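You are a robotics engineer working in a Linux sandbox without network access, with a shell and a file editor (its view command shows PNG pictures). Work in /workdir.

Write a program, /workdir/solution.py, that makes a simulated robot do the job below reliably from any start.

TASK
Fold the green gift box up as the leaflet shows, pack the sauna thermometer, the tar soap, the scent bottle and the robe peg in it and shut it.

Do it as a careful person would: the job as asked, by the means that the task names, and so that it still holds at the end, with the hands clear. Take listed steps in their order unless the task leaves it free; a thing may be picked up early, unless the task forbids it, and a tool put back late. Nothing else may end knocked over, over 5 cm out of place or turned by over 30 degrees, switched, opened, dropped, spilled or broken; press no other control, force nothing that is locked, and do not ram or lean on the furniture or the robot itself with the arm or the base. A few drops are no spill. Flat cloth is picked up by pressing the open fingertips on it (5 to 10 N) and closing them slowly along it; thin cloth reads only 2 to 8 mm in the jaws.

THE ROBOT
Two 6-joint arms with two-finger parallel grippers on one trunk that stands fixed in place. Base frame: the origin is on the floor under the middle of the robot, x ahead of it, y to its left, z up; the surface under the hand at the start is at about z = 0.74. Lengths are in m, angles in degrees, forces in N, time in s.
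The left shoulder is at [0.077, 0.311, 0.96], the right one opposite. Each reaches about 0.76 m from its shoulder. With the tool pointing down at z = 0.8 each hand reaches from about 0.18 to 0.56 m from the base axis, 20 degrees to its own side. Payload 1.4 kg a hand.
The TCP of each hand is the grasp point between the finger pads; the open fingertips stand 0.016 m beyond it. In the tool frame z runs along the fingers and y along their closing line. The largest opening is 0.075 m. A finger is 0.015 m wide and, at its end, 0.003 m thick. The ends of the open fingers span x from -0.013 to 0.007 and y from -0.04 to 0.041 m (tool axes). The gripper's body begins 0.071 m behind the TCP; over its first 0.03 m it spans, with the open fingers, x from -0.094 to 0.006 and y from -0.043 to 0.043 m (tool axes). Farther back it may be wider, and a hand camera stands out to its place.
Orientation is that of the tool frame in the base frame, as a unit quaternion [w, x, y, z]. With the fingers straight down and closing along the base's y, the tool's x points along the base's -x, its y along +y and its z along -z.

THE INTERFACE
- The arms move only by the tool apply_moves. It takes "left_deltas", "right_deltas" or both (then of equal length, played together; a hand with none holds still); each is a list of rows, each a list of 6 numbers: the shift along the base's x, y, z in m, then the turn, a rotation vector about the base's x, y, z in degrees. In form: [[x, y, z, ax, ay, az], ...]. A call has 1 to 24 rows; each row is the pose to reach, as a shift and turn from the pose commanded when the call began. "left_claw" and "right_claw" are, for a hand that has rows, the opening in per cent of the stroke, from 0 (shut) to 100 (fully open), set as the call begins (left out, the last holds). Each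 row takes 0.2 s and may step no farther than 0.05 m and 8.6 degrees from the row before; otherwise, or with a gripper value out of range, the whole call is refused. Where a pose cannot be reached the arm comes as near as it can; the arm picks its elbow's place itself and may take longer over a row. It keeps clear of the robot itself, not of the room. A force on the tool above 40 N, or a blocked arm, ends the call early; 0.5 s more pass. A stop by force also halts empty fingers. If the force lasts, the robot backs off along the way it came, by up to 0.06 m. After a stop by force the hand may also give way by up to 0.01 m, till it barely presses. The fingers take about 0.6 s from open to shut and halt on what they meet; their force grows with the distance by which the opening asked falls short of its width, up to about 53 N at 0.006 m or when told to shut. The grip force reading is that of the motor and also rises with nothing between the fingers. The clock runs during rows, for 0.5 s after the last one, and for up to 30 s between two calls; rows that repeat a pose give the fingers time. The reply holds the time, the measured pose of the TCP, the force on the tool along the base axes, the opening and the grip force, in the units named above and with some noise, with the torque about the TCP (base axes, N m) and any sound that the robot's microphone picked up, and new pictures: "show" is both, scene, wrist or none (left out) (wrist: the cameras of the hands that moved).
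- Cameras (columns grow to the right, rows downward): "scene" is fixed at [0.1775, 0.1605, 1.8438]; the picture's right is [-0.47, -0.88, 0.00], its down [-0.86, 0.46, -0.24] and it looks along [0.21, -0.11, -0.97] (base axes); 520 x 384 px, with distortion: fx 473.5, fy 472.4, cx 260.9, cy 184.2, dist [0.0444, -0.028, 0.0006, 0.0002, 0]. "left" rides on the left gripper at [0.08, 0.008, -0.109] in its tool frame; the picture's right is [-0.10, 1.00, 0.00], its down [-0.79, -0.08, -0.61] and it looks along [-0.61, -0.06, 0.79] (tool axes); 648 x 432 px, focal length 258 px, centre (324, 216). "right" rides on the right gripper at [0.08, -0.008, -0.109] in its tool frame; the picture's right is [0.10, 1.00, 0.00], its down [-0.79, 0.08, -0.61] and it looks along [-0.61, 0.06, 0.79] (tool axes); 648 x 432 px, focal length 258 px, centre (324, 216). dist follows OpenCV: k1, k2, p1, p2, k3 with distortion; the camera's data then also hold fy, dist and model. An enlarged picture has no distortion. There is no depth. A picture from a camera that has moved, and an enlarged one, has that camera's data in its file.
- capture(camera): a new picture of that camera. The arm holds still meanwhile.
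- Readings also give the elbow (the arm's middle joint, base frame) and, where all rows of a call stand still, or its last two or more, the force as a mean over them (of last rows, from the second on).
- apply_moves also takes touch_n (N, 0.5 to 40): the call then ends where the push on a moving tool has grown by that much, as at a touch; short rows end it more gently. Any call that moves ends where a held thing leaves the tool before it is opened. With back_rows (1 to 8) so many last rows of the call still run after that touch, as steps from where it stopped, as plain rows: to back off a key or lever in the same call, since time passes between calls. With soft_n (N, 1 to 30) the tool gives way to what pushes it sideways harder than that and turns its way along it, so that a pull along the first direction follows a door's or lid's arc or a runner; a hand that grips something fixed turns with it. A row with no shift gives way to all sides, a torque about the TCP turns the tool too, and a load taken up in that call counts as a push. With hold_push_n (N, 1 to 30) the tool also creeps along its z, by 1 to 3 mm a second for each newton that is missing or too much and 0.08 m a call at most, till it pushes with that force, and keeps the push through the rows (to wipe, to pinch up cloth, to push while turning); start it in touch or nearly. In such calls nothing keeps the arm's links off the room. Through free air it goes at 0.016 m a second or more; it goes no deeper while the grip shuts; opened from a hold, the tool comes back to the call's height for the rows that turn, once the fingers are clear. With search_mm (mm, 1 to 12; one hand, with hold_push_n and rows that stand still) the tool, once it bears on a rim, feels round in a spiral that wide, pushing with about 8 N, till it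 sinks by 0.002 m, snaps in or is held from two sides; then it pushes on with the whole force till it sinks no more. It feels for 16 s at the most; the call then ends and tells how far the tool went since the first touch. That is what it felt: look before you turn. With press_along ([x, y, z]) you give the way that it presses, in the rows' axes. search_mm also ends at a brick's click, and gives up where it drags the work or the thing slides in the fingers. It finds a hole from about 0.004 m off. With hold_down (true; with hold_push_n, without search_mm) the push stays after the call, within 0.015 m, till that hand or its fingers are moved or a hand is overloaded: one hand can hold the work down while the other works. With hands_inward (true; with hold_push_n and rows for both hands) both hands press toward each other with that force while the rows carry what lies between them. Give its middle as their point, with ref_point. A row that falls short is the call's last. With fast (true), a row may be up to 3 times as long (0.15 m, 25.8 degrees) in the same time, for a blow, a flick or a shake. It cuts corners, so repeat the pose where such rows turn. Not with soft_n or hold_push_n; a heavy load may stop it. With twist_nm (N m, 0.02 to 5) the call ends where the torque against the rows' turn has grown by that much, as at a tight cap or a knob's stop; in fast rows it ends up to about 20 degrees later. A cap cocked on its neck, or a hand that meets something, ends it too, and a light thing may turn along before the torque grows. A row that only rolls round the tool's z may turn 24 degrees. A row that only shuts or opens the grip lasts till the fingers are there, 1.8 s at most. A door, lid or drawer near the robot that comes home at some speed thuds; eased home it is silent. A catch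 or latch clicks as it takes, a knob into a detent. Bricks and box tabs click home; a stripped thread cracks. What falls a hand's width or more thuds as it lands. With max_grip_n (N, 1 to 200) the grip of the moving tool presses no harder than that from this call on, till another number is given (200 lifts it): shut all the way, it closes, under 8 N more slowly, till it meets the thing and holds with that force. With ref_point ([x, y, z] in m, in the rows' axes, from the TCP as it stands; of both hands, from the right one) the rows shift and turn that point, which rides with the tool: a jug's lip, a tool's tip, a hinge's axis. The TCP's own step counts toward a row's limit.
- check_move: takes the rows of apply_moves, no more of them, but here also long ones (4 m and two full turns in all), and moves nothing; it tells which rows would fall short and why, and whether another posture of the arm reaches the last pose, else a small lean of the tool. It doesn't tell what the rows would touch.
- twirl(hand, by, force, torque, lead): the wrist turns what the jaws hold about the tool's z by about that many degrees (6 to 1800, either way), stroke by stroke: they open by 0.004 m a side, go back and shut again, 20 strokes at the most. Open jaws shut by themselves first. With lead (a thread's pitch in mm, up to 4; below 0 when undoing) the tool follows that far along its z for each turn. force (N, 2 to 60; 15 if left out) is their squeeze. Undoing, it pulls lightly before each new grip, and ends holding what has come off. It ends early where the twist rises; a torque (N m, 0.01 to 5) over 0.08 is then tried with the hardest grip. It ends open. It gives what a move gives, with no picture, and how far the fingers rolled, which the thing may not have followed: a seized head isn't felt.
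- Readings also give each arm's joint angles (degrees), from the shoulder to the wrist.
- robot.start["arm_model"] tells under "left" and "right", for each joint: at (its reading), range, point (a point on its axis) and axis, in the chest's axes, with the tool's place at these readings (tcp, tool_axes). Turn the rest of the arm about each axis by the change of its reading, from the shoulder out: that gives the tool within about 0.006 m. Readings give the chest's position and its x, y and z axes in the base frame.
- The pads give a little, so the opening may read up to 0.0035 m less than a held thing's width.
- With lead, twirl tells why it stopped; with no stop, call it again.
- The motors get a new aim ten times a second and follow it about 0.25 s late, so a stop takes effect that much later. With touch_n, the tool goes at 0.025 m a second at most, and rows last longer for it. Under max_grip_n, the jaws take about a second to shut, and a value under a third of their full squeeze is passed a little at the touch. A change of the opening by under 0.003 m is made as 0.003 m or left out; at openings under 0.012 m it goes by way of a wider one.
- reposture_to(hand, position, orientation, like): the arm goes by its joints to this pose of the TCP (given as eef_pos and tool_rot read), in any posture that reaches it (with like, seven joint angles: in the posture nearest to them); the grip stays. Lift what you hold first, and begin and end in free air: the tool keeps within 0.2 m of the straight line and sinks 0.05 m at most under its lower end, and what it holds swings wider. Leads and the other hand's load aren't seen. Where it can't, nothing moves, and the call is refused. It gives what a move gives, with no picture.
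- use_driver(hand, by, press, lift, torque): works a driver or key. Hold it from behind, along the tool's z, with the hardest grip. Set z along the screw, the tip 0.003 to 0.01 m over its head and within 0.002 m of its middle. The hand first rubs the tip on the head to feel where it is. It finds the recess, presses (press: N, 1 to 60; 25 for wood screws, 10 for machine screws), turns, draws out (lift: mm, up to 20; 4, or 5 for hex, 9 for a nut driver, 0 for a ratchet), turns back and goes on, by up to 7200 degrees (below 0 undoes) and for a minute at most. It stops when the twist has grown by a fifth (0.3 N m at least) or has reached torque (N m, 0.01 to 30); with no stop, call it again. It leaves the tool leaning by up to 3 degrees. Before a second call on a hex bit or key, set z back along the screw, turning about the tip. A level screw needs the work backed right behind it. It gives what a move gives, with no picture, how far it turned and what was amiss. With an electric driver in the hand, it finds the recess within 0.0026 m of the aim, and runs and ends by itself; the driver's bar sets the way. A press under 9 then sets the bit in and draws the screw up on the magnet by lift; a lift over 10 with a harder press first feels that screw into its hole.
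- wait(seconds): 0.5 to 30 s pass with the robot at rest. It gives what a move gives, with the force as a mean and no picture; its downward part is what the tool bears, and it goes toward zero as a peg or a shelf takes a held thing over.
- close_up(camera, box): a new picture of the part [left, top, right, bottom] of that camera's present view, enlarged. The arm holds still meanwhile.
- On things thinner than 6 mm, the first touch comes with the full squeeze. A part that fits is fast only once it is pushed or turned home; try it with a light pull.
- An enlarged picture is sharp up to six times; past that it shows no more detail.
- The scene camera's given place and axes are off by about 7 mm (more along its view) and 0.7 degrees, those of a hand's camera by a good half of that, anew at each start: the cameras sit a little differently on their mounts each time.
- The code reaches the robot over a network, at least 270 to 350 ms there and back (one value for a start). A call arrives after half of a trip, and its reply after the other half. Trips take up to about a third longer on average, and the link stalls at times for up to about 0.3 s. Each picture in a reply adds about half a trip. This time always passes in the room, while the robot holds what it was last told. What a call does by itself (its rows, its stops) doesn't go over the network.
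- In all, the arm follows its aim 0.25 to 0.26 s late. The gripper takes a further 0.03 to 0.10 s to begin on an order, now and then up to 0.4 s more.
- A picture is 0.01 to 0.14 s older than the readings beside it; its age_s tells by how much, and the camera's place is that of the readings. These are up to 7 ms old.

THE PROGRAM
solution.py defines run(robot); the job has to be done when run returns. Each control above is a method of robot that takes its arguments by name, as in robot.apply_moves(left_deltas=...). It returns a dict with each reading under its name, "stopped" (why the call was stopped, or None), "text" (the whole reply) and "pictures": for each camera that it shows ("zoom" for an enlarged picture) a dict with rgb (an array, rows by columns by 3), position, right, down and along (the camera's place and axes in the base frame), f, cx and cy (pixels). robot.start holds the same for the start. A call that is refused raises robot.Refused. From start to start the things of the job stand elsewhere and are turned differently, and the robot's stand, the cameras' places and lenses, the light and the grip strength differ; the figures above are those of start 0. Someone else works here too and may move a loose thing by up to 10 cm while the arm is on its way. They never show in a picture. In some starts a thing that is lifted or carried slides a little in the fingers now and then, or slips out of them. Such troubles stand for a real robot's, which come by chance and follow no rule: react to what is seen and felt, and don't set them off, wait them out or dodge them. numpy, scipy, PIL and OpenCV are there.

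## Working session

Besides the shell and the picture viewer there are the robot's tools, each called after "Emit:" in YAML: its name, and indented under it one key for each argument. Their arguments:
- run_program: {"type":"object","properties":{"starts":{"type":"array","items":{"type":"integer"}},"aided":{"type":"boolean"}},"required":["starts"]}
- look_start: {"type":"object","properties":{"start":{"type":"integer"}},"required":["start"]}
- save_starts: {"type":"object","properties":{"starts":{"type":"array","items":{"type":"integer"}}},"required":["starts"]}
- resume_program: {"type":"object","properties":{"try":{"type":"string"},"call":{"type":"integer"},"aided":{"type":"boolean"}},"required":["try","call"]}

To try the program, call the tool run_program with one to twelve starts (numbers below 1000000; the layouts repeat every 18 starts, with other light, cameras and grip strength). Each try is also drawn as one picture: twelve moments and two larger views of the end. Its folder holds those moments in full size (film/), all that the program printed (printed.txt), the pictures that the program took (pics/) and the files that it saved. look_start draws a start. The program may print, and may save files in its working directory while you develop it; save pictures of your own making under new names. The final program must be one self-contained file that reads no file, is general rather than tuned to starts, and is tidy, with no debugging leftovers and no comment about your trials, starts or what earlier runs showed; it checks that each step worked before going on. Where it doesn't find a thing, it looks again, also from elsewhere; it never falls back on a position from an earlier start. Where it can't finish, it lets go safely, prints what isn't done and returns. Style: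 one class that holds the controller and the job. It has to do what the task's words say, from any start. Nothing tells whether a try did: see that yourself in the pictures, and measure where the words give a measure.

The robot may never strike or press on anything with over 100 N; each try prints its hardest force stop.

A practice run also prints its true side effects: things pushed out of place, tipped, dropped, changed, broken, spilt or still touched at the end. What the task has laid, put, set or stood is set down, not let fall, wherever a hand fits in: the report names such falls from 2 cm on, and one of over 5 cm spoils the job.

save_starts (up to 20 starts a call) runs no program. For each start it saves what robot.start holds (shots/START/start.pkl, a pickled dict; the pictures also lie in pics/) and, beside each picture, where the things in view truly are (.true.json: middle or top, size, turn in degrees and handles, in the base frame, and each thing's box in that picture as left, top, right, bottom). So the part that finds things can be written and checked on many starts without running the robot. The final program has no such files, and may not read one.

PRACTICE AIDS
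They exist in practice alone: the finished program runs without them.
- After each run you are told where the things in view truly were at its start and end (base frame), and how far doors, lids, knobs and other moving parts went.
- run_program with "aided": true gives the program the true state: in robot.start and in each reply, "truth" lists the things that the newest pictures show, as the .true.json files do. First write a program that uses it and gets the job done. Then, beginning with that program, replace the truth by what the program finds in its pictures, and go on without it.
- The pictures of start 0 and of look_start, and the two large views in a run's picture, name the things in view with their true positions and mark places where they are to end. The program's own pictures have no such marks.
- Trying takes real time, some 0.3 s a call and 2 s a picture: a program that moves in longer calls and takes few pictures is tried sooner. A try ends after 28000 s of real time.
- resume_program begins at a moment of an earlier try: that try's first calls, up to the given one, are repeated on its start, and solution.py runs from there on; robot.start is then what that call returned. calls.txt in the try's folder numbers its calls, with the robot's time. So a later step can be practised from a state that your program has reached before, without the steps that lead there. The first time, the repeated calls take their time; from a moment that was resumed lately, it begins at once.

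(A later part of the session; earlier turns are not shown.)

```bash
cd /workdir; ls; wc -l src/*.py; cat solution.py; cat src/10_head.py
```

```text
dev
pics
runs
shots
solution.py
src
start0
tools
view
  328 src/10_head.py
  292 src/20_arms.py
  336 src/30_see.py
   74 src/35_things.py
  230 src/40_handle.py
  293 src/50_fold.py
   94 src/60_lid.py
   68 src/70_job.py
    4 src/90_run.py
 1719 total
import sys; sys.path.insert(0,'/workdir/dev')
from har import *
def run(robot): guarded(robot, lambda b:b.play())
"""Folds the green gift box as its leaflet shows, packs four things in it and shuts it.

Lengths are in m, angles in degrees, forces in N. The job is planned for a blank whose lid lies to the
robot's right; for one that lies the other way round, the robot's readings and moves are mirrored.
The box frame has its origin on the table under the middle of the floor, y toward the lid and x toward
the robot. A hand's pose is that of the point between its fingertips.
"""
from collections import namedtuple
from contextlib import suppress
from functools import cache, partial
from itertools import product
from types import SimpleNamespace

import cv2
import numpy as np
from scipy import ndimage
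from scipy.optimize import least_squares

X, Y, Z = np.eye(3)
L, R = 'left', 'right'


def unit(v):
    return np.asarray(v, float) / np.linalg.norm(v)


def sincos(angle):
    return np.sin(np.radians(angle)), np.cos(np.radians(angle))


def rotation(rotvec):
    return cv2.Rodrigues(np.radians(np.asarray(rotvec, float)))[0]


def rotvec(matrix):
    return np.degrees(cv2.Rodrigues(np.ascontiguousarray(matrix[:3, :3]))[0].ravel())


def pose(turn=np.eye(3), place=(0, 0, 0)):
    frame = np.eye(4)
    frame[:3, :3], frame[:3, 3] = turn, place
    return frame


def shift(x, y, z):
    return pose(place=(x, y, z))


def about(point, axis, angle):
    turn = rotation(axis * angle)
    return pose(turn, point - turn @ point)


def inverse(frame):
    return pose(frame[:3, :3].T, -frame[:3, :3].T @ frame[:3, 3])


def apply(frame, points):
    return np.asarray(points, float) @ frame[:3, :3].T + frame[:3, 3]


def blend(start, end, part):
    turn = rotation(rotvec(end @ inverse(start)) * part) @ start[:3, :3]
    return pose(turn, start[:3, 3] * (1 - part) + end[:3, 3] * part)


def apart(a, b):
    """The distance and the angle between two poses."""
    return np.linalg.norm(a[:3, 3] - b[:3, 3]), np.linalg.norm(rotvec(a @ inverse(b)))


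def heading(vector):
    return np.degrees(np.arctan2(vector[1], vector[0]))


def on_table(x, y, yaw):
    return pose(rotation(Z * yaw), (x, y, TABLE))


def tool(place, yaw=0, tilt=0, toward=0):
    """Fingers down, turned by yaw, then tilted so that they point toward the given heading."""
    sin, cos = sincos(toward)
    return pose(rotation([sin * tilt, -cos * tilt, 0]) @ rotation(Z * yaw) @ np.diag([-1., 1, -1]), place)


def pushing(frame, force, point=None, torque=0):
    """An aim for a hand: a pose with the wrench that the hand is to exert there."""
    lever = np.zeros(3) if point is None else point - frame[:3, 3]
    return frame, np.r_[force, np.cross(lever, force) + torque]


def lifted(frame, height):
    return shift(0, 0, height) @ frame


def to_block(points, low, high):
    """How far points lie outside a block."""
    outside = np.maximum(low - points, points - high)
    return np.linalg.norm(np.maximum(outside, 0), axis=-1) + np.minimum(outside.max(-1), 0)


def project(points):
    """Pixels of points that are given in a hand camera's frame."""
    return CENTRE + FOCAL * points[..., :2] / np.maximum(points[..., 2:], 1e-3)


def in_picture(pixels, border=2):
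    return ((pixels > border) & (pixels < 2 * CENTRE - border)).all(-1)


def sample(image, pixels):
    spots = (pixels - .5).astype(np.float32).reshape(len(pixels), -1, 2)
    values = cv2.remap(image, spots, None, cv2.INTER_LINEAR, borderMode=cv2.BORDER_REPLICATE)
    return values.reshape(pixels.shape[:-1] + image.shape[2:])


def greenness(rgb):
    return (rgb[..., 1] - rgb[..., 0]) / (rgb[..., 1] + rgb[..., 0] + 12)


def warmth(rgb):
    return (rgb[..., 0] - rgb[..., 2]) / (rgb[..., 0] + rgb[..., 2] + 12)


def cells(points):
    """Row and column of the table's cells at these places."""
    return tuple(np.round((np.asarray(points)[..., :2] - GRID[0, 0, :2]) / CELL).astype(int).clip(0, [249, 399]).T)


def blank_panels():
    """The blank's panels: parent, a point on the crease, the crease's axis and the outline."""
    def mirrored(outline):
        return [(-x, y) for x, y in outline][::-1]

    def whole(half):
        return half + mirrored(half)

    panels = {
        'floor': (None, (0, 0), X, whole([(101.5, -81.5), (101.5, 81.5)])),
        'front wall': ('floor', (0, -81.5), -X, whole([(103.6, -129.6), (103.6, -86), (101.5, -81.5)])),
        'wall top': ('front wall', (0, -129.6), -X, whole([(99.3, -136.3), (99.7, -129.6)])),
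        'inner wall': ('wall top', (0, -136.3), -X,
                       whole([(39, -183), (41, -186), (72, -186), (74, -183), (96.5, -183), (99.3, -136.3)])),
        'back wall': ('floor', (0, 81.5), X, whole([(101.5, 81.5), (101.5, 129.7)])),
        'lid': ('back wall', (0, 129.7), X, whole([(97.7, 129.7), (97.7, 282.7)])),
        'flap': ('lid', (0, 282.7), X, whole([(92, 282.7), (80.5, 322.4)]))}
    for sign, end, order in ((1, 'near ', list), (-1, 'far ', mirrored)):
        panels[end + 'side'] = ('floor', (101.5 * sign, 0), -Y * sign,
                                order([(101.5, -79), (150, -79), (150, 79), (101.5, 79)]))
        panels[end + 'front ear'] = (end + 'side', (0, -78.2), -X, order(
            [(105.2, -138.6), (138.4, -138.6), (148.2, -119.5), (148.2, -79), (105.2, -79)]))
        panels[end + 'back ear'] = (end + 'side', (0, 78.2), X, order(
            [(105, 79), (148.2, 79), (148.2, 114.5), (138, 133.7), (105, 133.7)]))
        panels[end + 'wing'] = ('lid', (97.2 * sign, 0), -Y * sign, order(
            [(97.7, 136.3), (105, 137.5), (113, 142.5), (121, 151), (129, 163.5), (137.2, 179.5),
             (137.2, 261), (97.7, 276)]))
    return {name: SimpleNamespace(parent=parent, pivot=np.r_[np.divide(pivot, 1000), CARD / 2], axis=axis,
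                                  outline=np.divide(outline, 1000))
            for name, (parent, pivot, axis, outline) in panels.items()}


def panel_frames(angles):
    """Where each panel lies in the box frame with its creases folded by the given angles."""
    frames = {None: np.eye(4)}
    for name, panel in PANELS.items():
        frames[name] = frames[panel.parent] @ about(panel.pivot, panel.axis, angles.get(name, 0))
    return frames


def panel_rims():
    """Points along every panel's outline: the panel's number, the place and the direction."""
    rims = []
    for number, panel in enumerate(PANELS.values()):
        for start, end in zip(panel.outline, np.roll(panel.outline, -1, 0)):
            count = max(1, int(np.linalg.norm(end - start) / .003))
            rims += [(number, np.r_[start + (end - start) * (index + .5) / count, 0], np.r_[unit(end - start), 0])
                     for index in range(count)]
    return map(np.array, zip(*rims))


def panel_polygons():
    """Each panel's face, and the quadrangles of its cut edges."""
    polygons = []
    for name, panel in PANELS.items():
        face = np.pad(panel.outline, ((0, 0), (0, 1)))
        edges = np.stack([face, np.roll(face, -1, 0)], 1)
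        for other in PANELS.values():
            if other is panel or other.parent == name:
                edges = edges[np.abs(np.cross(edges - other.pivot, other.axis)[..., 2]).max(1) > .001]
        polygons.append((face, np.concatenate([edges, edges[:, ::-1] + Z * CARD], 1)))
    return polygons


def tones(rgb):
    """Lightness and two hues, weighted for matching."""
    return np.stack([np.log(rgb.mean(-1) + 20), 4 * greenness(rgb), 2 * warmth(rgb)], -1).astype(np.float32)


def thing(width, grip, parts):
    """A thing: the width and the spot (x, z) where it is gripped, and its looks from above.

    Each part is a shape (2: round, 12: square), its middle, its size and its height in mm, and a colour.
    """
    half = np.max([np.abs(middle) + np.divide(size, 2) for _, middle, size, _, _ in parts], 0)
    spots = np.stack(np.meshgrid(np.arange(140), np.arange(140)), -1) - 69.5
    heights, image = np.zeros((140, 140)), np.full((140, 140, 3), WOOD, np.float32)
    for power, middle, size, height, colour in parts:
        inside = (((spots - middle) * 2 / size) ** power).sum(-1) < 1
        heights[inside], image[inside] = height, colour
    gaps, nearest = ndimage.distance_transform_edt(heights == 0, return_indices=True)
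    image *= 1 - .25 * (np.exp(-gaps / 6) * (gaps > 0))[..., None]
    points = (np.arange(450)[:, None] * [.754878, .56984] % 1 * 2 - 1) * (half + 8)
    own = tuple((points[:, ::-1] + 70).astype(int).T)
    nearest = tuple(index[own] for index in nearest)
    return SimpleNamespace(width=width, grip=np.array([grip[0], 0, grip[1]]), radius=np.linalg.norm(half) / 1000,
                           top=heights.max() / 1000, round=half[0] == half[1], image=image,
                           points=np.c_[points, heights[nearest]] / 1000, outward=spots[own] - spots[nearest])


def hand_spheres():
    """Spheres (x, y, z, radius) that cover an open gripper and its camera."""
    fingers = [(x, side * (.0375 + radius), -depth, radius) for side in (1, -1)
               for depth, radius in ((.004, .002), (.02, .004), (.04, .008), (.06, .012))
               for x in np.linspace(.006 - radius, radius - .007 - 1.2 * depth, 2 + int(depth / .02))]
    body = [(x, y, -.095, .018) for x in np.linspace(-.085, -.012, 4) for y in np.linspace(-.042, .042, 4)]
    wrist = [(-.044, 0, z, .034) for z in (-.13, -.155, -.18)]
    camera = [(.085, y, -.13, .022) for y in (-.012, .012)] + [(x, 0, -.15, .012) for x in (0, .025, .05)]
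    return np.array(fingers + body + wrist + camera)


TABLE = 0.74
CARD = 0.003
WOOD = (160, 143, 118)
PANELS = blank_panels()
RIM_PANEL, RIM, RIM_WAY = panel_rims()
POLYGONS = panel_polygons()

THINGS = {
    'sauna thermometer': thing(.052, (.006, .003), [(12, (0, 0), (98, 52), 14, (165, 137, 115)),
                                                    (2, (-35, 0), (7, 7), 14, (70, 55, 45)),
                                                    (2, (15, 0), (47, 47), 23, (165, 140, 75)),
                                                    (2, (15, 0), (42, 42), 24, (222, 222, 220))]),
    'tar soap': thing(.045, (0, .007), [(12, (0, 0), (70, 45), 24, (215, 200, 160)),
                                        (12, (0, 8), (56, 15), 24, (135, 125, 100)),
                                        (12, (0, -14.5), (68, 14), 24, (60, 47, 42)),
                                        (12, (0, -14), (20, 8), 24, (135, 125, 112))]),
    'scent bottle': thing(.032, (-.007, .006), [(12, (33, 0), (21, 20), 17, (55, 54, 54)),
                                                (12, (-11, 0), (65, 32), 24, (85, 50, 35)),
                                                (12, (-11.5, 0), (45, 25), 24, (205, 210, 205))]),
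    'robe peg': thing(.028, (0, .016), [(2, (0, 0), (42, 42), 7, (78, 60, 50)),
                                        (2, (0, 0), (28, 28), 29, (90, 70, 58))])}

STROKE = 0.075
TIP = shift(0, 0, .016)
APEX = np.array([.0063, .0018, .0152])
SPHERES = hand_spheres()
MIRROR = np.diag([1., -1, 1, 1])
MOUNT = {L: pose(rotation([-28.43, -31.37, 91.74]), (.08, .008, -.1092))}
MOUNT[R] = MIRROR @ MOUNT[L] @ np.diag([-1., 1, 1, 1])
FOCAL, CENTRE = 257.6, np.array([324., 216.])
SIDE, OTHER = {L: 1, R: -1}, {L: R, R: L}
SHOULDER = {hand: np.array([.06, .3 * side, TABLE]) for hand, side in SIDE.items()}

# The joints: which readings they are, their give in degrees per N m (motor, and gears beyond the
# reading), their friction band and play, and their droop, in degrees.
JOINTS = [0, 1, 3, 4, 5, 6]
MOTOR_GIVE = np.degrees(1 / np.array([80, 80, 80, 10, 10, 10]))
GEAR_GIVE = np.array([.02, .02, .02, .7, .7, .7])
BAND = np.array([.25, .85, .45, .42, .45, .42])
PLAY = np.array([.15, .06, .04, .04, .07, .05])
DROOP = np.array([0, .15, 0, 0, 0, 0])

# The leaflet as a block in its own frame (x through its thickness, y along its foot, z up its face), how
# far it leans back, and what it shows in rows across its face: the height, the colour and the places.
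LEAFLET = np.array([[0, -.21, 0], [.1, .21, .3]])
LEAFLET_LEAN = pose(rotation(Y * 28))
LEAFLET_ROWS = [((-.006, 0), 'table', np.linspace(-.2, .2, 14)), ((0, .006), 'white', np.linspace(-.2, .2, 14)),
                ((0, .02), 'white', (-.204, -.19, .19, .204)), ((0, .02), 'table', (-.23, -.216, .216, .23)),
                ((0, .045), 'green', (-.11, -.1, .1, .11)), ((0, .13), 'green', (-.157, -.052, .052, .157)),
                ((0, .21), 'green', (-.157, -.052, .052, .157)), ((0, .1), 'white', (-.204, -.1, 0, .1, .204))]

# The table from above: the cell size and each cell's place.
CELL = 0.004
GRID = np.stack(np.broadcast_arrays(np.arange(-.1, .9, CELL)[:, None], np.arange(-.8, .8, CELL), TABLE), -1)


# Where the box lies for each part of the job (x, y, yaw), how it is folded then, and spots (x, y)
# beside it that a hand needs.
FRONT = ('front wall', 'wall top', 'inner wall')
CHAINS = (FRONT, FRONT[1:], ('back wall', 'lid'))
SIDES_UP = {'near side': 92, 'far side': 92}
TRAY = {**SIDES_UP, 'front wall': 90, 'wall top': 90, 'inner wall': 90, 'near front ear': 90, 'far front ear': 90,
        'near back ear': 90, 'far back ear': 90}
STATIONS = {'far side': ((.371, .029, 185), {}, [(-.162, -.045)]),
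            'near side': ((.379, .046, 173), {'far side': 94, 'far front ear': -20, 'far back ear': -20}, []),
            'far ears': ((.378, .005, 180), SIDES_UP, [(-.185, y) for y in (-.14, -.07, .07, .14)]),
            'near ears': ((.378, .005, 180), SIDES_UP, []),
            'far wing': ((.35, .2, 180), TRAY, [(-.155, .2)]),
            'near wing': ((.38, .23, 175), {**TRAY, 'far wing': 96}, []),
            'lid': ((.35, 0, 180), {**TRAY, 'far wing': 96, 'near wing': 96}, [])}

# How each outer panel is folded: the station; the least and the wished angle at rest; the hand that nips it
# and the one that sweeps it over, each with its spot along the crease, its outer finger and its lean; that
# hand's first and last roll and its last push; and the other hand's spot, pose (yaw, tilt, toward) and force.
Edge = namedtuple('Edge', 'station rest nip sweep rolls push spot hold force')
EDGES = {
    'far side': Edge('far side', (84, 95), (L, -.045, 1, 0), (L, -.045, 1, -17), (8, 0), 17,
                     (.02, .018), (-55, 33, 80), 20),
    'near side': Edge('near side', (84, 95), (R, .03, 1, 6), (L, -.01, -1, 10), (8, 22), 17,
                      (-.04, .02), (40, 33, 95), 20),
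    'far wing': Edge('far wing', (95, 100), (L, .2, 1, -8), (L, .198, 1, -17), (8, 0), 6,
                     (.019, .258), (-62, 27, 80), 20),
    'near wing': Edge('near wing', (95, 100), (R, .2, 1, 6), (L, .195, -1, 20), (8, 22), 6,
                      (-.015, .26), (-10, 35, 78), 18),
    'flap': Edge('near wing', (42, 50), (R, 0, -1, 0), (R, 0, -1, 0), (12, 0), 4, (0, .185), (0, 35, -90), 18)}

# How far a panel is swept over, and where it then comes to rest.
SPRING_BACK = ((80, 102, 130, 153, 160, 172), (38, 53, 76, 89, 96, 104))

# For each ear, the hand that folds it and that hand's pose on the way (ear's angle, yaw, tilt, toward).
EARS = {'near front ear': (L, [(-40, 50, 0, 0), (0, 66, 12, 0), (60, 70, 12, -50), (120, 70, 5, -90)]),
        'far front ear': (L, [(0, 20, 8, -50), (45, 50, 8, -70), (90, 80, 10, -60), (150, 85, 15, 0)]),
        'near back ear': (R, [(-40, -50, 0, 0), (0, -62, 12, 0), (60, -66, 12, 50), (120, -66, 5, 90)]),
        'far back ear': (R, [(0, -20, 8, 50), (45, -50, 8, 70), (90, -72, 10, 60), (150, -72, 15, 0)])}

# Where each thing lies in the box.
SLOTS = {'sauna thermometer': (-.049, .002), 'tar soap': (.012, .026), 'scent bottle': (.062, .002),
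         'robe peg': (.012, -.037)}
```

```bash
cd /workdir; cat src/20_arms.py
```

```text
class Unfinished(Exception):
    """A part of the job that can't be done."""


class BoxPacker:
    """The arms' controller, the seeing and the job."""

    def __init__(self, robot):
        self.robot = robot
        self.reply = robot.start
        self.box = None
        self.angles = dict.fromkeys(PANELS, 0.)
        self.loose = []
        self.clicks = 0
        self.leaflet = None
        self.things = {}
        self.set_up_arms(mirrored=False)

    # ------------------------------------------------------------------ the arms' model

    def set_up_arms(self, mirrored):
        start = self.robot.start
        self.mirrored = mirrored
        self.flip = MIRROR if mirrored else np.eye(4)
        chest = self.flip @ pose(np.array(start['chest axes']).T, start['chest position'])
        self.arms = {}
        for hand, name in zip((L, R), (R, L) if mirrored else (L, R)):
            model = start['arm_model'][name]
            points = apply(chest, np.array(model['point'])[JOINTS])
            axes = np.array([unit(chest[:3, :3] @ model['axis'][j]) for j in JOINTS]) * self.flip[1, 1]
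            twists = np.zeros((6, 4, 4))
            twists[:, :3, :3] = np.cross(np.eye(3), axes[:, None])
            twists[:, :3, 3] = np.cross(points, axes)
            left, _, right = np.linalg.svd(np.array(model['tool_axes']).T)
            self.arms[hand] = arm = SimpleNamespace(
                name=name, points=points, axes=axes, twists=twists, zero=np.array(model['at'])[JOINTS],
                limits=np.array(model['range'])[JOINTS], offset=np.zeros(6), base=np.eye(4), mount=MOUNT[hand],
                tcp=chest @ pose(left @ right, model['tcp']) @ self.flip,
                white=start['pictures'][name]['rgb'][350:420, 240:400].mean((0, 1)))
            arm.home = arm.zero
            arm.home = self.solve(hand, tool([.33, .25 * SIDE[hand], .88]))
        self.take_reply(self.reply)
        self.restart()

    def chain(self, hand, joints):
        """The TCP's pose, and each joint's place and axis, at these joint angles."""
        arm = self.arms[hand]
        sin, cos = sincos((joints - arm.zero)[:, None, None])
        frames = [np.eye(4)]
        for step in np.eye(4) + sin * arm.twists + (1 - cos) * arm.twists @ arm.twists:
            frames.append(frames[-1] @ step)
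        frames = np.array(frames)
        points = (frames[1:, :3, :3] @ arm.points[..., None])[..., 0] + frames[1:, :3, 3]
        return frames[6] @ arm.tcp, points, (frames[1:, :3, :3] @ arm.axes[..., None])[..., 0]

    def forward(self, hand, joints):
        return self.arms[hand].base @ self.chain(hand, joints)[0] @ TIP

    def solve(self, hand, goal, joints=None, spare=2, give=12):
        """The joint angles that bring the hand to a pose, or None; at a joint's limit it may be turned off by give."""
        arm = self.arms[hand]
        goal = inverse(arm.base) @ goal
        joints = arm.home if joints is None else joints
        low, high = (arm.limits + arm.offset[:, None] + [spare, -spare]).T
        for _ in range(40):
            tcp, points, axes = self.chain(hand, joints)
            tip = tcp @ TIP
            error = np.r_[goal[:3, 3] - tip[:3, 3], .04 * np.radians(rotvec(goal @ inverse(tip)))]
            slopes = np.c_[np.cross(axes, tip[:3, 3] - points), .04 * axes]
            slopes *= np.where(slopes @ error > 0, joints < high, joints > low)[:, None]
            step = np.degrees(np.linalg.solve(slopes @ slopes.T + 5e-5 * np.eye(6), slopes @ error))
            if np.abs(step).max() < .005:
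                break
            joints = np.clip(joints + step * min(1, 20 / np.abs(step).max()), low, high)
        return joints if (np.array(apart(tip, goal)) < (.002, give + .1)).all() else None

    def loads(self, hand, joints, wrench):
        """The joints' torques under a wrench at the fingertips, and how far the hand's weight bends them."""
        tcp, points, axes = self.chain(hand, joints)
        torques = np.cross(axes, (tcp @ TIP)[:3, 3] - points) @ wrench[:3] + axes @ wrench[3:]
        lever = points[4] + apply(tcp, [-.044, 0, -.1]) - 2 * points[3]
        return torques, np.eye(6)[3] * GEAR_GIVE[3] * (axes[3] @ np.cross(lever, -6.87 * Z))

    def command(self, hand, joints, wrench, lean=0):
        """The pose to ask for, so that the soft arm comes to these joint angles and exerts the wrench."""
        torques, sag = self.loads(hand, joints, wrench)
        ahead = torques * (MOTOR_GIVE + GEAR_GIVE) + (BAND + PLAY) * lean - sag - DROOP
        return self.chain(hand, joints - self.arms[hand].offset + ahead)[0]

    def posture(self, hand):
        """The joint angles as read, less their give, and the pose's small rest beyond the model."""
        arm = self.arms[hand]
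        torques, sag = self.loads(hand, arm.read_joints, arm.wrench)
        joints = arm.read_joints + sag - PLAY * arm.lean - GEAR_GIVE * torques
        return joints, inverse(self.chain(hand, arm.read_joints)[0]) @ arm.read

    def placed(self, hand, posture):
        """Where the TCP truly is in a posture."""
        arm = self.arms[hand]
        return arm.base @ self.chain(hand, posture[0] + arm.offset)[0] @ posture[1]

    def tip(self, hand):
        return self.placed(hand, self.posture(hand)) @ TIP

    def goal(self, hand):
        return self.forward(hand, self.arms[hand].joints)

    def body(self, hand, joints):
        """Spheres that cover the hand and the forearm."""
        tcp, points, _ = self.chain(hand, joints)
        links = np.r_[np.linspace(points[4], points[3], 3), np.linspace(points[3], points[2], 6)[1:]]
        return np.r_[np.c_[apply(tcp @ TIP, SPHERES[:, :3]), SPHERES[:, 3]], np.c_[links, np.full(8, .036)]]

    def clearance(self, hand, joints):
        """How far the hand is from the robot's platform and from the leaflet."""
        spheres = self.body(hand, joints)
        gaps = to_block(spheres[:, :3], np.array([-.2, -.44, .8]), np.array([.16, .44, .85]))
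        if self.leaflet is not None:
            gaps = np.minimum(gaps, to_block(apply(inverse(self.leaflet), spheres[:, :3]), *LEAFLET))
        return (gaps - spheres[:, 3]).min()

    def reaches(self, hand, goal, room=.012):
        joints = self.solve(hand, goal, spare=5, give=0)
        return joints is not None and joints[2] < 152 and self.clearance(hand, joints) > room

    # ------------------------------------------------------------------ moving

    def take_reply(self, reply):
        self.reply = reply
        self.clicks += reply.get('text', '').count('click')
        for arm in self.arms.values():
            real, *vector = unit(reply[arm.name + '_tool_rot'])
            turn = rotation(unit(vector) * 2 * heading([real, np.linalg.norm(vector)]))
            arm.read = self.flip @ pose(turn, reply[arm.name + '_eef_pos']) @ self.flip
            arm.read_joints = np.array(reply[arm.name + '_joint angles'])[JOINTS]
            arm.width = reply[arm.name + '_grip_width']

    def restart(self):
        """Takes the measured poses for the commanded ones, as the robot does after a stop."""
        for hand, arm in self.arms.items():
            arm.asked, arm.wrench, arm.lean = arm.read, np.zeros(6), np.zeros(6)
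            arm.joints = self.posture(hand)[0] + arm.offset

    def anchor(self, hand):
        """Makes the commanded pose known again by asking for it outright."""
        arm = self.arms[hand]
        asked = self.command(hand, arm.joints, np.zeros(6), arm.lean)
        real = self.flip @ asked @ self.flip
        turn = rotvec(real)
        sin, cos = sincos(np.linalg.norm(turn) / 2)
        try:
            self.take_reply(self.robot.reposture_to(
                hand=arm.name, position=real[:3, 3].tolist(), orientation=[cos, *(sin * unit(turn)).tolist()],
                like=self.reply[arm.name + '_joint angles']))
            arm.asked = asked
        except self.robot.Refused:
            pass

    def deltas(self, hand, frames):
        arm = self.arms[hand]
        first = self.flip @ arm.asked @ self.flip
        rows = [self.flip @ frame @ self.flip for frame in frames]
        return [np.r_[row[:3, 3] - first[:3, 3], rotvec(row @ inverse(first))].tolist() for row in rows]

    def move(self, ways, jaws=None, grip=None, step=.015, turn=6, ramp=6, hold=0, by_joints=False):
        """Moves hands together through their lists of aims, each a pose or a pose with a wrench.

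        jaws gives the openings and grip the squeeze. A row is at most step long, turns by turn and
        changes the force by ramp; hold rows stand still at the end.
        """
        paths = {hand: [(self.arms[hand].joints, self.arms[hand].wrench)] for hand in ways}
        for index in range(max(map(len, ways.values()))):
            legs, count = {}, 1
            for hand, way in ways.items():
                aim = way[min(index, len(way) - 1)]
                end, wrench = aim if isinstance(aim, tuple) else (aim, np.zeros(6))
                joints, before = paths[hand][-1]
                start = self.forward(hand, joints)
                distance, angle = apart(start, end)
                count = max(count, distance / step, angle / turn, np.linalg.norm(wrench - before) / ramp)
                legs[hand] = joints, start, end, before, wrench
            count = int(np.ceil(count - .01))
            for hand, (first, start, end, before, wrench) in legs.items():
                last = self.solve(hand, end) if by_joints else first
                for part in np.arange(1, count + 1) / count:
                    if not by_joints:
                        last = self.solve(hand, blend(start, end, part), last)
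                    if last is None:
                        raise RuntimeError(f'a pose is out of the {self.arms[hand].name} hand\'s reach')
                    joints = first + (last - first) * part if by_joints else last
                    paths[hand].append((joints, before + (wrench - before) * part))
        options = {self.arms[hand].name + '_claw': float(np.clip(100 * width / STROKE, 0, 100))
                   for hand, width in (jaws or {}).items()}
        if grip:
            options['max_grip_n'] = grip
        self.send({hand: path[1:] + path[-1:] * hold for hand, path in paths.items()}, options)

    def send(self, paths, options):
        rows = {hand: [self.arms[hand].asked] for hand in paths}
        for points in zip(*paths.values()):
            ahead = {}
            for hand, (joints, wrench) in zip(paths, points):
                arm = self.arms[hand]
                arm.lean = np.clip(arm.lean + (joints - arm.joints) / .25, -1, 1)
                arm.joints, arm.wrench = joints, wrench
                ahead[hand] = self.command(hand, joints, wrench, arm.lean)
            count = 1 + int(np.max([np.divide(apart(rows[hand][-1], ahead[hand]), (.048, 8.3)) for hand in rows]))
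            for hand, row in rows.items():
                row += [blend(row[-1], ahead[hand], part / count) for part in range(1, count + 1)]
        total = len(rows[hand]) - 1
        for part in np.array_split(np.arange(total) + 1, -(-total // 24)):
            for hand, row in rows.items():
                arm = self.arms[hand]
                options[arm.name + '_deltas'] = self.deltas(hand, [row[index] for index in part])
                arm.asked = row[part[-1]]
            self.take_reply(self.robot.apply_moves(**options))
            if self.reply['stopped'] or 'out of reach' in self.reply['text']:
                self.restart()
                raise RuntimeError(self.reply['stopped'] or 'a hand fell short of its pose')

    def go(self, hand, *aims, jaw=None, **options):
        self.move({hand: aims}, None if jaw is None else {hand: jaw}, **options)

    def raised(self, hand, frame, height):
        """The pose lifted to this height over the table, or as far toward it as the arm reaches."""
        for part in (1, .7, .4):
            higher = lifted(frame, max(0, TABLE + height - frame[2, 3]) * part)
            if self.solve(hand, higher) is not None:
                return higher
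        return frame

    def route(self, hand, goal, height):
        """Poses that lead a hand to its goal at a height, clear of the leaflet and the platform."""
        way = [self.raised(hand, end, height) for end in (self.goal(hand), goal)]
        first, last = (self.solve(hand, end) for end in way)
        if first is None or last is None:
            raise RuntimeError(f'a pose is out of the {self.arms[hand].name} hand\'s reach')
        room = min(.03, self.clearance(hand, first), self.clearance(hand, last)) - .004
        for joints in np.linspace(first, last, 6)[1:-1]:
            stop = self.raised(hand, self.forward(hand, joints), height)
            inward = unit((SHOULDER[hand] - stop[:3, 3]) * [1, 1, 0])
            detours = (shift(*inward * far) @ stop for far in (0, .02, -.02, .04, -.04, .06, .08, .1, .13, .16))
            way.insert(-1, next((detour for detour in detours if self.reaches(hand, detour, room)), stop))
        return way + [goal]

    def travel(self, goals, jaws=None, height=.09, **options):
        """Takes hands to their poses over everything that lies on the table."""
        self.move({hand: self.route(hand, goal, height) for hand, goal in goals.items()}, jaws,
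                  **{'grip': 200, 'step': .04, 'turn': 7.5, 'by_joints': True, **options})

    @staticmethod
    def rest(hand):
        return tool([.3, .42 * SIDE[hand], .93])

    def park(self, *hands):
        self.travel({hand: self.rest(hand) for hand in hands})

    def let_go(self):
        """Opens both hands a little, draws them back and makes their poses known again."""
        for opening in (.02, 0, 0):
            free = []
            for hand, arm in self.arms.items():
                with suppress(RuntimeError):
                    self.go(hand, self.goal(hand), jaw=arm.width + opening, grip=200, hold=1)
                with suppress(RuntimeError):
                    back = self.goal(hand) @ shift(0, 0, -.03)
                    self.go(hand, back, self.raised(hand, back, .11), step=.02)
                    free.append(hand)
            if len(free) == 2:
                with suppress(RuntimeError):
                    for hand in free:
                        self.anchor(hand)
                    return self.park(L, R)

    def wait(self, seconds):
        self.take_reply(self.robot.wait(seconds=seconds))

    def photo(self, hand):
        """A picture from a hand's camera, white-balanced on the grey gripper."""
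        arm = self.arms[hand]
        rgb = self.straightened(hand, self.robot.capture(camera=arm.name)['pictures'][arm.name])
        return SimpleNamespace(hand=hand, rgb=rgb, posture=self.posture(hand), width=arm.width)

    def straightened(self, hand, picture):
        white = self.arms[hand].white
        rgb = picture['rgb'] * (white[1] / white)
        return np.ascontiguousarray(rgb[:, ::-1] if self.mirrored else rgb, np.float32)

    def camera(self, photo):
        return self.placed(photo.hand, photo.posture) @ self.arms[photo.hand].mount
```

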